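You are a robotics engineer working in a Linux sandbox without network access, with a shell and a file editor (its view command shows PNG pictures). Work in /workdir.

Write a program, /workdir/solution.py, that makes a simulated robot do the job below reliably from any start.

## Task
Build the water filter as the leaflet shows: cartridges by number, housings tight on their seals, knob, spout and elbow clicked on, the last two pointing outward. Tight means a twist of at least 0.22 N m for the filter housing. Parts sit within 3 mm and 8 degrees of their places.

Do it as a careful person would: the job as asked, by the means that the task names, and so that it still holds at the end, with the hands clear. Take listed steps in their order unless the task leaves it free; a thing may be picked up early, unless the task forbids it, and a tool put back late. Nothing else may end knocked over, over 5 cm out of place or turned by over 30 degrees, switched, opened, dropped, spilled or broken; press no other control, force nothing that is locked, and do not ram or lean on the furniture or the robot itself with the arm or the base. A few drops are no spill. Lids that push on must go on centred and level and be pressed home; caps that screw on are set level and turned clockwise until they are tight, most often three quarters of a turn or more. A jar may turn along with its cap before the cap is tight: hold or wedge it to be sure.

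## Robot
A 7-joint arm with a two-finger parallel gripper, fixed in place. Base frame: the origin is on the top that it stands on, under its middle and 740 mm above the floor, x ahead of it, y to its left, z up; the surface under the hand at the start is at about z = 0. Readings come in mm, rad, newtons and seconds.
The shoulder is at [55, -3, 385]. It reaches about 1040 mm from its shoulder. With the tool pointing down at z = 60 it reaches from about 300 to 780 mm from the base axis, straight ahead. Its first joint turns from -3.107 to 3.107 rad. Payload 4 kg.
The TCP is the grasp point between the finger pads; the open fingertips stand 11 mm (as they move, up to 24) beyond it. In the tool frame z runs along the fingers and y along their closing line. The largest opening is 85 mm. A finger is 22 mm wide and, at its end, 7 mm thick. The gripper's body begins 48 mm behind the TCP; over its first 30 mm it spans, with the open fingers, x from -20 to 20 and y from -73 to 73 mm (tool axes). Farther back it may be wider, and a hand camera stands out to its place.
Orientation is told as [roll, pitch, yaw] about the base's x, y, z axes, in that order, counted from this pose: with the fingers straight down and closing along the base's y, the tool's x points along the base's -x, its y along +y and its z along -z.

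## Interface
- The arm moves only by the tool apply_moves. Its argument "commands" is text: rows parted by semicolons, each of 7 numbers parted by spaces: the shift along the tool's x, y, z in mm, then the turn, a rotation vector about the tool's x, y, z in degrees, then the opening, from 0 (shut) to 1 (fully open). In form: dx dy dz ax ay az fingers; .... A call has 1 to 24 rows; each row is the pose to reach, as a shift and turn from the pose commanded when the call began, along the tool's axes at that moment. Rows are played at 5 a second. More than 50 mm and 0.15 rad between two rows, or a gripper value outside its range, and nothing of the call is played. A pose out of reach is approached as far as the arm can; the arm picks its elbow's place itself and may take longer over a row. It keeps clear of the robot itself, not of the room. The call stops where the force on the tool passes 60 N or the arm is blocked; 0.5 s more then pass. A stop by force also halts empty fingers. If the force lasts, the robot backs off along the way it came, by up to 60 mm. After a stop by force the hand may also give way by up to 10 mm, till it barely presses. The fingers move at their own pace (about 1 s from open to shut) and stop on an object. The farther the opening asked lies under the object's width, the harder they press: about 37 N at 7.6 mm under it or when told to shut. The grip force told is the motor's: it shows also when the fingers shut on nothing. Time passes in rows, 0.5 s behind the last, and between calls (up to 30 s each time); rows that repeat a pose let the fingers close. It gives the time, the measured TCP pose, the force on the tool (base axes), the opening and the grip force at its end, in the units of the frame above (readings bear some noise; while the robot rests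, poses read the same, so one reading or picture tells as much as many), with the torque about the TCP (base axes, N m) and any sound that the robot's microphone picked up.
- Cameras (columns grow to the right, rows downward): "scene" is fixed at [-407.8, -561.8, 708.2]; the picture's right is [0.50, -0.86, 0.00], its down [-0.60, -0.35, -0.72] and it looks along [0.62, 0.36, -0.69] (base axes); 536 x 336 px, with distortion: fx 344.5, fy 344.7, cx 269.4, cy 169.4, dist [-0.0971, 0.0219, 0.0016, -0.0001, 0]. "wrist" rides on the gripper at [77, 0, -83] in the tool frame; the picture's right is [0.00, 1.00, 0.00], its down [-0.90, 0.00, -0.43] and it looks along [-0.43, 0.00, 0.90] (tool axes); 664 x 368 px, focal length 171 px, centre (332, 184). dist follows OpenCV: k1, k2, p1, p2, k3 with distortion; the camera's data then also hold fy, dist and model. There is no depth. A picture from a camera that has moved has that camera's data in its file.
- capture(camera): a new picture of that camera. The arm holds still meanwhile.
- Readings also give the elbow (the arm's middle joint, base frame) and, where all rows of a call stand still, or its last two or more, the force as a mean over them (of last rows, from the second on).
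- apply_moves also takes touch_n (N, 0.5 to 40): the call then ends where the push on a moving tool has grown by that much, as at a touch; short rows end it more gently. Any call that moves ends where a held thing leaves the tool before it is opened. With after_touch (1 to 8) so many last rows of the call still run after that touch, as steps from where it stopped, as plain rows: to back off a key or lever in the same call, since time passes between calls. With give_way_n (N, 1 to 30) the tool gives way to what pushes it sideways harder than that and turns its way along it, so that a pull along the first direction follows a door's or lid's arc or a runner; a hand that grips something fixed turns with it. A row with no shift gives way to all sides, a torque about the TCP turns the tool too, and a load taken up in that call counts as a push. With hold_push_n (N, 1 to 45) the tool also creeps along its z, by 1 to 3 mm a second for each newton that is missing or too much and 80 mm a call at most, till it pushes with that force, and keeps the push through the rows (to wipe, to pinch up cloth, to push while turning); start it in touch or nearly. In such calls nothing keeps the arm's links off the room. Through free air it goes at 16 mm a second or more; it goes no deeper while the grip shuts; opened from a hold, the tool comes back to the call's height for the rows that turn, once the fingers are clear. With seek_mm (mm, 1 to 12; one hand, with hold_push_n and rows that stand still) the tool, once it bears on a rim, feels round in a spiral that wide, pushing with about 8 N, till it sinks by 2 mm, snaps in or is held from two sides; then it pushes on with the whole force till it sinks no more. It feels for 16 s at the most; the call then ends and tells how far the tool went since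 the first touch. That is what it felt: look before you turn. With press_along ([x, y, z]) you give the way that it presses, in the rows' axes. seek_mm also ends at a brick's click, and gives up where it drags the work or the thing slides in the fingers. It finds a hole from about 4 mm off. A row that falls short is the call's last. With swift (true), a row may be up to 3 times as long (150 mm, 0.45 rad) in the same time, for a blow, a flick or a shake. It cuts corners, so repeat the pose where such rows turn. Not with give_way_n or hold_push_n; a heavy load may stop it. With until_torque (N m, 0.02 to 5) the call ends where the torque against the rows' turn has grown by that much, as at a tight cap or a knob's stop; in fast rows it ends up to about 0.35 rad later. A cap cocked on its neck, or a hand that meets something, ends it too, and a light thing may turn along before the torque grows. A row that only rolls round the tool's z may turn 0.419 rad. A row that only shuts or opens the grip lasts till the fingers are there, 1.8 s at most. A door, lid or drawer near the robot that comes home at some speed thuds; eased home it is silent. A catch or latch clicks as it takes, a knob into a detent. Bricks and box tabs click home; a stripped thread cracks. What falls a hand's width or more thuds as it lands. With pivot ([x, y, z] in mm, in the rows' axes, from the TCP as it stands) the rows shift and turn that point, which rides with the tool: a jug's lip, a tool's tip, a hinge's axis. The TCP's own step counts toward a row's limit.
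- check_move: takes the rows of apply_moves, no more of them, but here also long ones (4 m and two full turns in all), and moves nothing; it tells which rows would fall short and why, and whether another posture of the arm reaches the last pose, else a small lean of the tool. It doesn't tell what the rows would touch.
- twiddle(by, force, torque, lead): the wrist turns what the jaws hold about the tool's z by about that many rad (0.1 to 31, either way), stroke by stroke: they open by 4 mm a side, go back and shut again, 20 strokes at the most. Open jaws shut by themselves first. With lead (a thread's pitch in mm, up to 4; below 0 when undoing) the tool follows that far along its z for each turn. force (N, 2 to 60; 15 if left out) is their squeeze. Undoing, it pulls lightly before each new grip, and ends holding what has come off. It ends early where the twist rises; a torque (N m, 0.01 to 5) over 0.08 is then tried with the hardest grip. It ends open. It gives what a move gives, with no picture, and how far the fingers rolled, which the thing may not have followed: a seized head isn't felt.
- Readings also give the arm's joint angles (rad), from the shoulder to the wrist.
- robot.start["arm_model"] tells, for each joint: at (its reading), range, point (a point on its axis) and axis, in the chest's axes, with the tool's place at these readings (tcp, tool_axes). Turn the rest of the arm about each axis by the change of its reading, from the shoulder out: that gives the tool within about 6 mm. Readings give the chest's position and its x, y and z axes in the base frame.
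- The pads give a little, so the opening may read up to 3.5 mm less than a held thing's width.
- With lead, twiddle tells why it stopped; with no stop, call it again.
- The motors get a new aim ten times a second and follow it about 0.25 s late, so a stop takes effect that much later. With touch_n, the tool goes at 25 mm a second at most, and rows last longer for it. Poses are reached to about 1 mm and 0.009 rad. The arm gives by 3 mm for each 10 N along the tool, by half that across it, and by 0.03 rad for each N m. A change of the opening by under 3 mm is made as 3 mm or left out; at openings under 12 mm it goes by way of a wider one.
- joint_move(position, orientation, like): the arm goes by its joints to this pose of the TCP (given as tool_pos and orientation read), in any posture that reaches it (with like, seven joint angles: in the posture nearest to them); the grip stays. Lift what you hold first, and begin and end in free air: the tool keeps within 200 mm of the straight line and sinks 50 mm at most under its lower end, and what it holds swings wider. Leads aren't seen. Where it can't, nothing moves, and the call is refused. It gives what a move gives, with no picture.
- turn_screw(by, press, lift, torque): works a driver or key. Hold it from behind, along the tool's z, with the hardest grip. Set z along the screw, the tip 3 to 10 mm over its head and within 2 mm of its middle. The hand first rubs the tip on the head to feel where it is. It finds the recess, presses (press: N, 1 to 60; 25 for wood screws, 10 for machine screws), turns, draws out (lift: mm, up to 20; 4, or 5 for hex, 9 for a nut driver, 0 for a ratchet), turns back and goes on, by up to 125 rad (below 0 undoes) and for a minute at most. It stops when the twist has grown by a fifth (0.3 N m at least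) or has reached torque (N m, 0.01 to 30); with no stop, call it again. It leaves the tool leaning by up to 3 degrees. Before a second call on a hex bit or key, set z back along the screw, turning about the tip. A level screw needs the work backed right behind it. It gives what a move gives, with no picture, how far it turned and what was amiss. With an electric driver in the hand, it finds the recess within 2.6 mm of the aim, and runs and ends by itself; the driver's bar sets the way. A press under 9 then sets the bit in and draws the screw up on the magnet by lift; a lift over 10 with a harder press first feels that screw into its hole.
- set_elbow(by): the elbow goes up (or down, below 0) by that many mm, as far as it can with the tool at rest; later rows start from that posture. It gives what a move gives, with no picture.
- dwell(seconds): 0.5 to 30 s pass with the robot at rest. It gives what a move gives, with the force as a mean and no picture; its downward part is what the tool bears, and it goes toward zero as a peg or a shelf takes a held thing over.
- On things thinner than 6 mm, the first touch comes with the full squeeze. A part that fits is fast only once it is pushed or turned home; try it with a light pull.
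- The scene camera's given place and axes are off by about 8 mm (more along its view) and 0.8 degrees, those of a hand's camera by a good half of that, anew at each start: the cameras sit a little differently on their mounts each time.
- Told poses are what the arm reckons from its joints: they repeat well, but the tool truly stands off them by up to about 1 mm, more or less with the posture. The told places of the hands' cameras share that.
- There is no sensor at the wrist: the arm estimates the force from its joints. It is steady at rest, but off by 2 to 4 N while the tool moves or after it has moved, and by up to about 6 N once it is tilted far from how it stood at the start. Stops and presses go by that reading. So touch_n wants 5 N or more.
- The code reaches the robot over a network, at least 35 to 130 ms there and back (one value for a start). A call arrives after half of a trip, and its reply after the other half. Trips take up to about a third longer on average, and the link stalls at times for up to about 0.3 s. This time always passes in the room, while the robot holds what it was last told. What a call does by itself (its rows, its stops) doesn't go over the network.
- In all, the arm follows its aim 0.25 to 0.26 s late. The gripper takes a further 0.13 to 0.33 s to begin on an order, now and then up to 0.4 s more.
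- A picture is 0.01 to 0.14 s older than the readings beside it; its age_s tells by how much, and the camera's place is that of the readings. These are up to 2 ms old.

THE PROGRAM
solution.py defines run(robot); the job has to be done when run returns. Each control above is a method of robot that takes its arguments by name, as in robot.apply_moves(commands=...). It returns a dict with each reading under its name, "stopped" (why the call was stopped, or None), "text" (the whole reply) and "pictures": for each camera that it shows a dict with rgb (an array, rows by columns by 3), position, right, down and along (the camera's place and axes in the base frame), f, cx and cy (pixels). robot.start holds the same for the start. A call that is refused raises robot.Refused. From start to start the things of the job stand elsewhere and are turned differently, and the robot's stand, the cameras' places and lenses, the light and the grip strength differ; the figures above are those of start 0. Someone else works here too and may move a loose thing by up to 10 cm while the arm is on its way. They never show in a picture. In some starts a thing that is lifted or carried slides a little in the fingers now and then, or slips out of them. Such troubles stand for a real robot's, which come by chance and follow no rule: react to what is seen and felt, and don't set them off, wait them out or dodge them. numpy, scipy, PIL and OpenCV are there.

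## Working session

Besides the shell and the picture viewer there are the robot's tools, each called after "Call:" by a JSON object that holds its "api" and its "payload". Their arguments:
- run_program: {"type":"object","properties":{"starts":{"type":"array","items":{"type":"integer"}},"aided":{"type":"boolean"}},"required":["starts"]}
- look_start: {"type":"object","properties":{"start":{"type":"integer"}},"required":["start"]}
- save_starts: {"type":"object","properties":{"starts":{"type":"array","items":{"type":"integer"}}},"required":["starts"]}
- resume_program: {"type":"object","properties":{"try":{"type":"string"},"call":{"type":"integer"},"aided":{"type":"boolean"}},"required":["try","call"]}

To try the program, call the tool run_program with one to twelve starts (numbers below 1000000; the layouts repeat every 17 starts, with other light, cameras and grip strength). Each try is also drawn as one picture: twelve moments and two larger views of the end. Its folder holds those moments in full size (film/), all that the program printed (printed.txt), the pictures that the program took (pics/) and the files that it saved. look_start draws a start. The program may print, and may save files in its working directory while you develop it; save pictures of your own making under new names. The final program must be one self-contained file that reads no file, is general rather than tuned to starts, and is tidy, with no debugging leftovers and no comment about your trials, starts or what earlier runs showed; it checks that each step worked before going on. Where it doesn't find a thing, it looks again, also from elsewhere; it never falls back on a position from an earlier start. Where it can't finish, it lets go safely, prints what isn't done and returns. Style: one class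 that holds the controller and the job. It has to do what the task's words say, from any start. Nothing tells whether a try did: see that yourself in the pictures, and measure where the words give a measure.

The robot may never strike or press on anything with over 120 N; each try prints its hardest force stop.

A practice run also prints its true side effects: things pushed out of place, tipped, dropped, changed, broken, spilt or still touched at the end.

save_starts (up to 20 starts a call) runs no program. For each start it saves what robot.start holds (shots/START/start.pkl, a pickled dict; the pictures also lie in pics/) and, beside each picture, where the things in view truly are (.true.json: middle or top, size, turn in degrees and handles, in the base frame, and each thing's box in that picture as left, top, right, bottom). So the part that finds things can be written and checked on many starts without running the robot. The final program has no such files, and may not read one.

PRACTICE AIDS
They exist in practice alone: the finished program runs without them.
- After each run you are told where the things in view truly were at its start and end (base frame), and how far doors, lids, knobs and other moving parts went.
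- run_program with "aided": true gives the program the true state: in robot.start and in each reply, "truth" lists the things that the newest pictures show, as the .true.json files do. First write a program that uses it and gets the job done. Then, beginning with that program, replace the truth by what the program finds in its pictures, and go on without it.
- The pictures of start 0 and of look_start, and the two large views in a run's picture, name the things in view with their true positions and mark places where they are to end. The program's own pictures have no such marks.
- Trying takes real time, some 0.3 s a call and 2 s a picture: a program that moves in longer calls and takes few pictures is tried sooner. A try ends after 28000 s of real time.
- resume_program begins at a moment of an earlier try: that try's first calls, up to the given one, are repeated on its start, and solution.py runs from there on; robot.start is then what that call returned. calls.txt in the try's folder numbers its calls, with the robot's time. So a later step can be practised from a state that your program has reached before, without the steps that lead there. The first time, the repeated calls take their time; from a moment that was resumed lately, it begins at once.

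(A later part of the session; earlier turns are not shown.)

View /workdir/dev/ends_053.png

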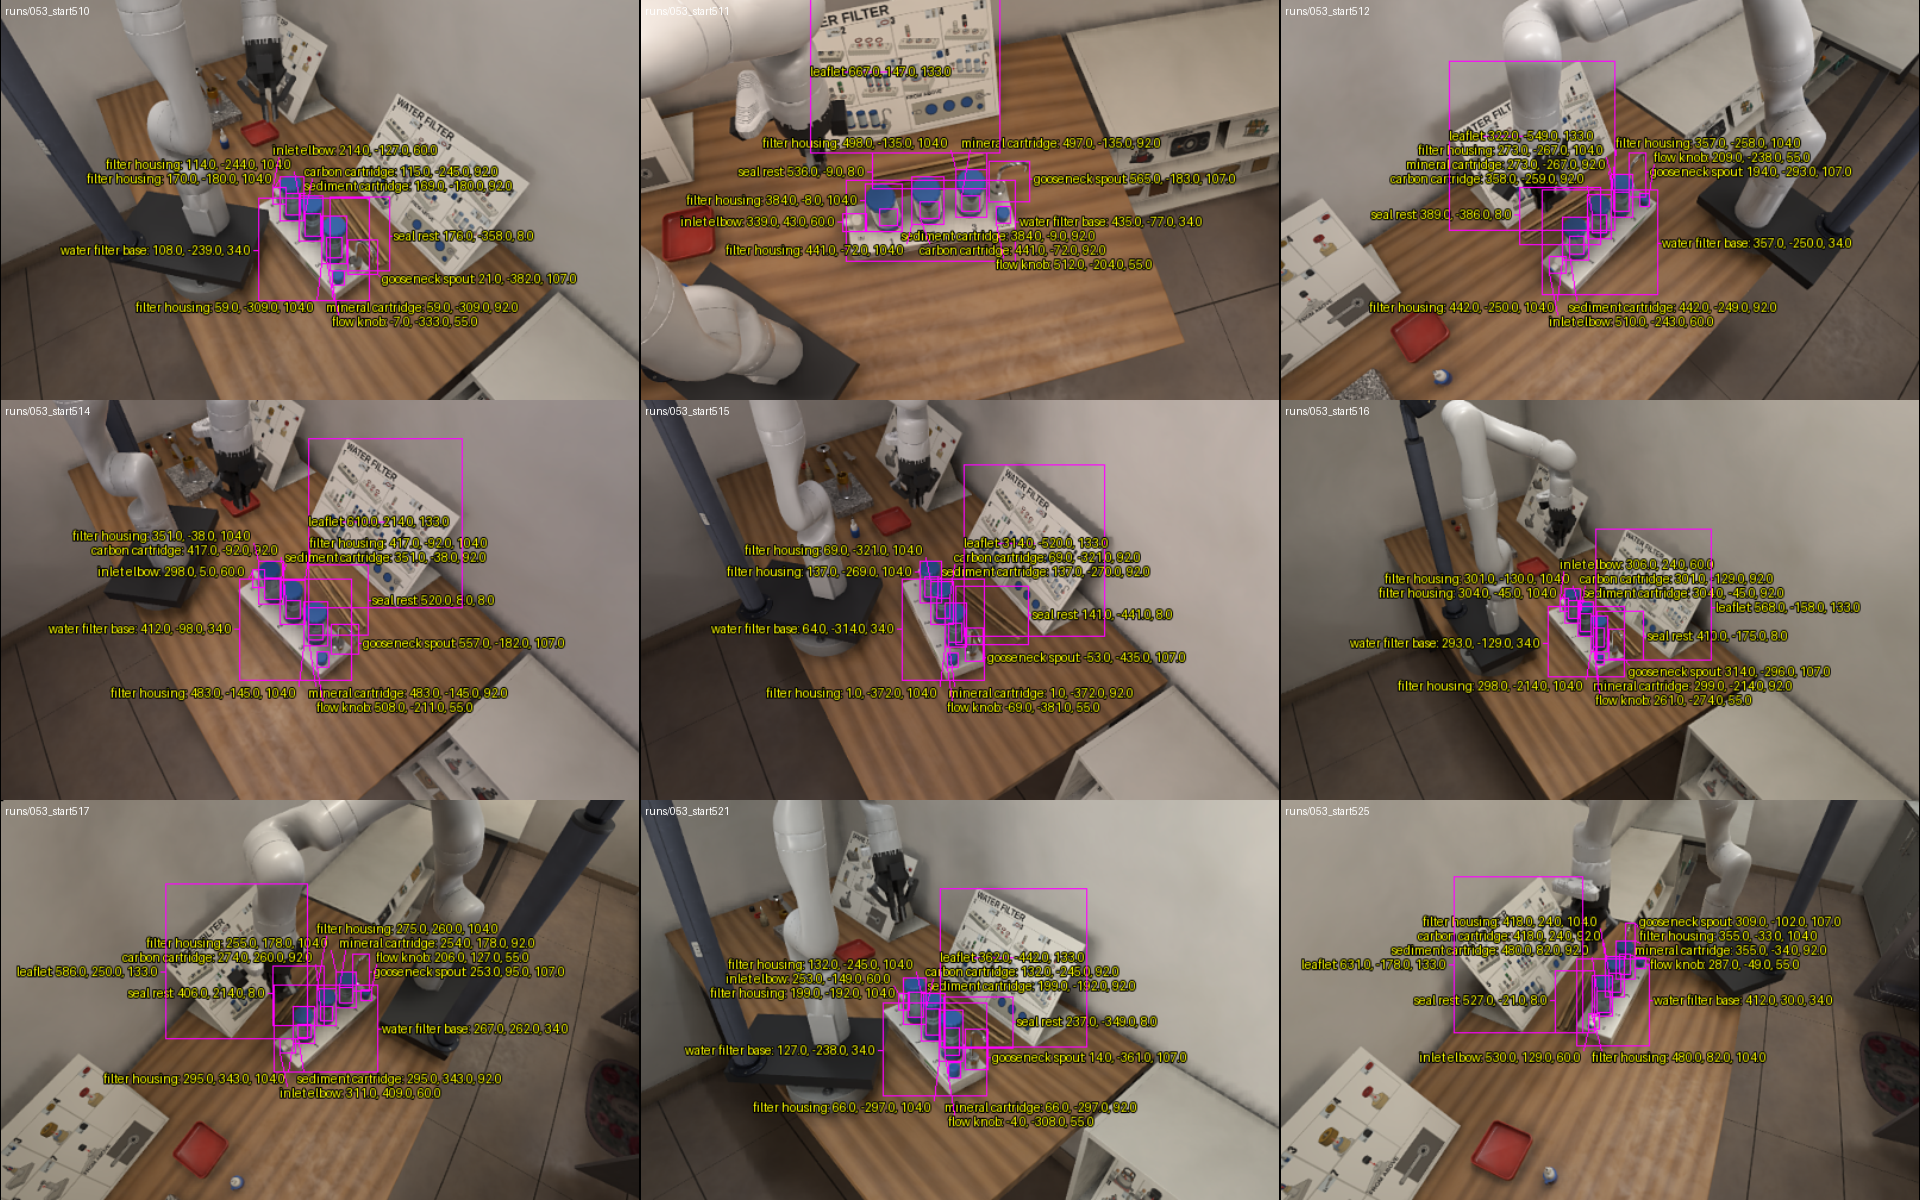

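View /workdir/runs/053_start515/film.png

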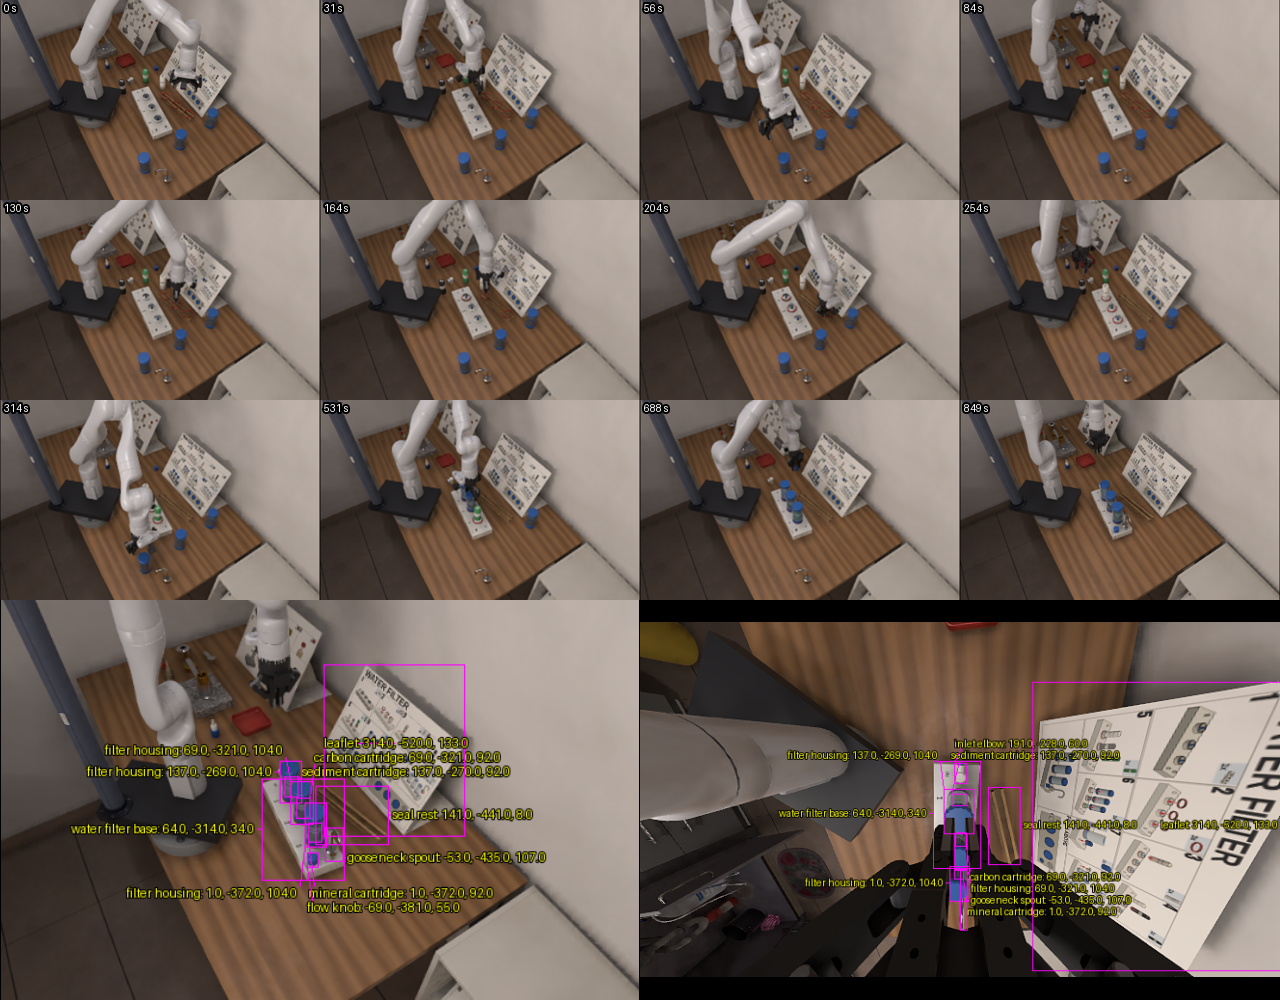

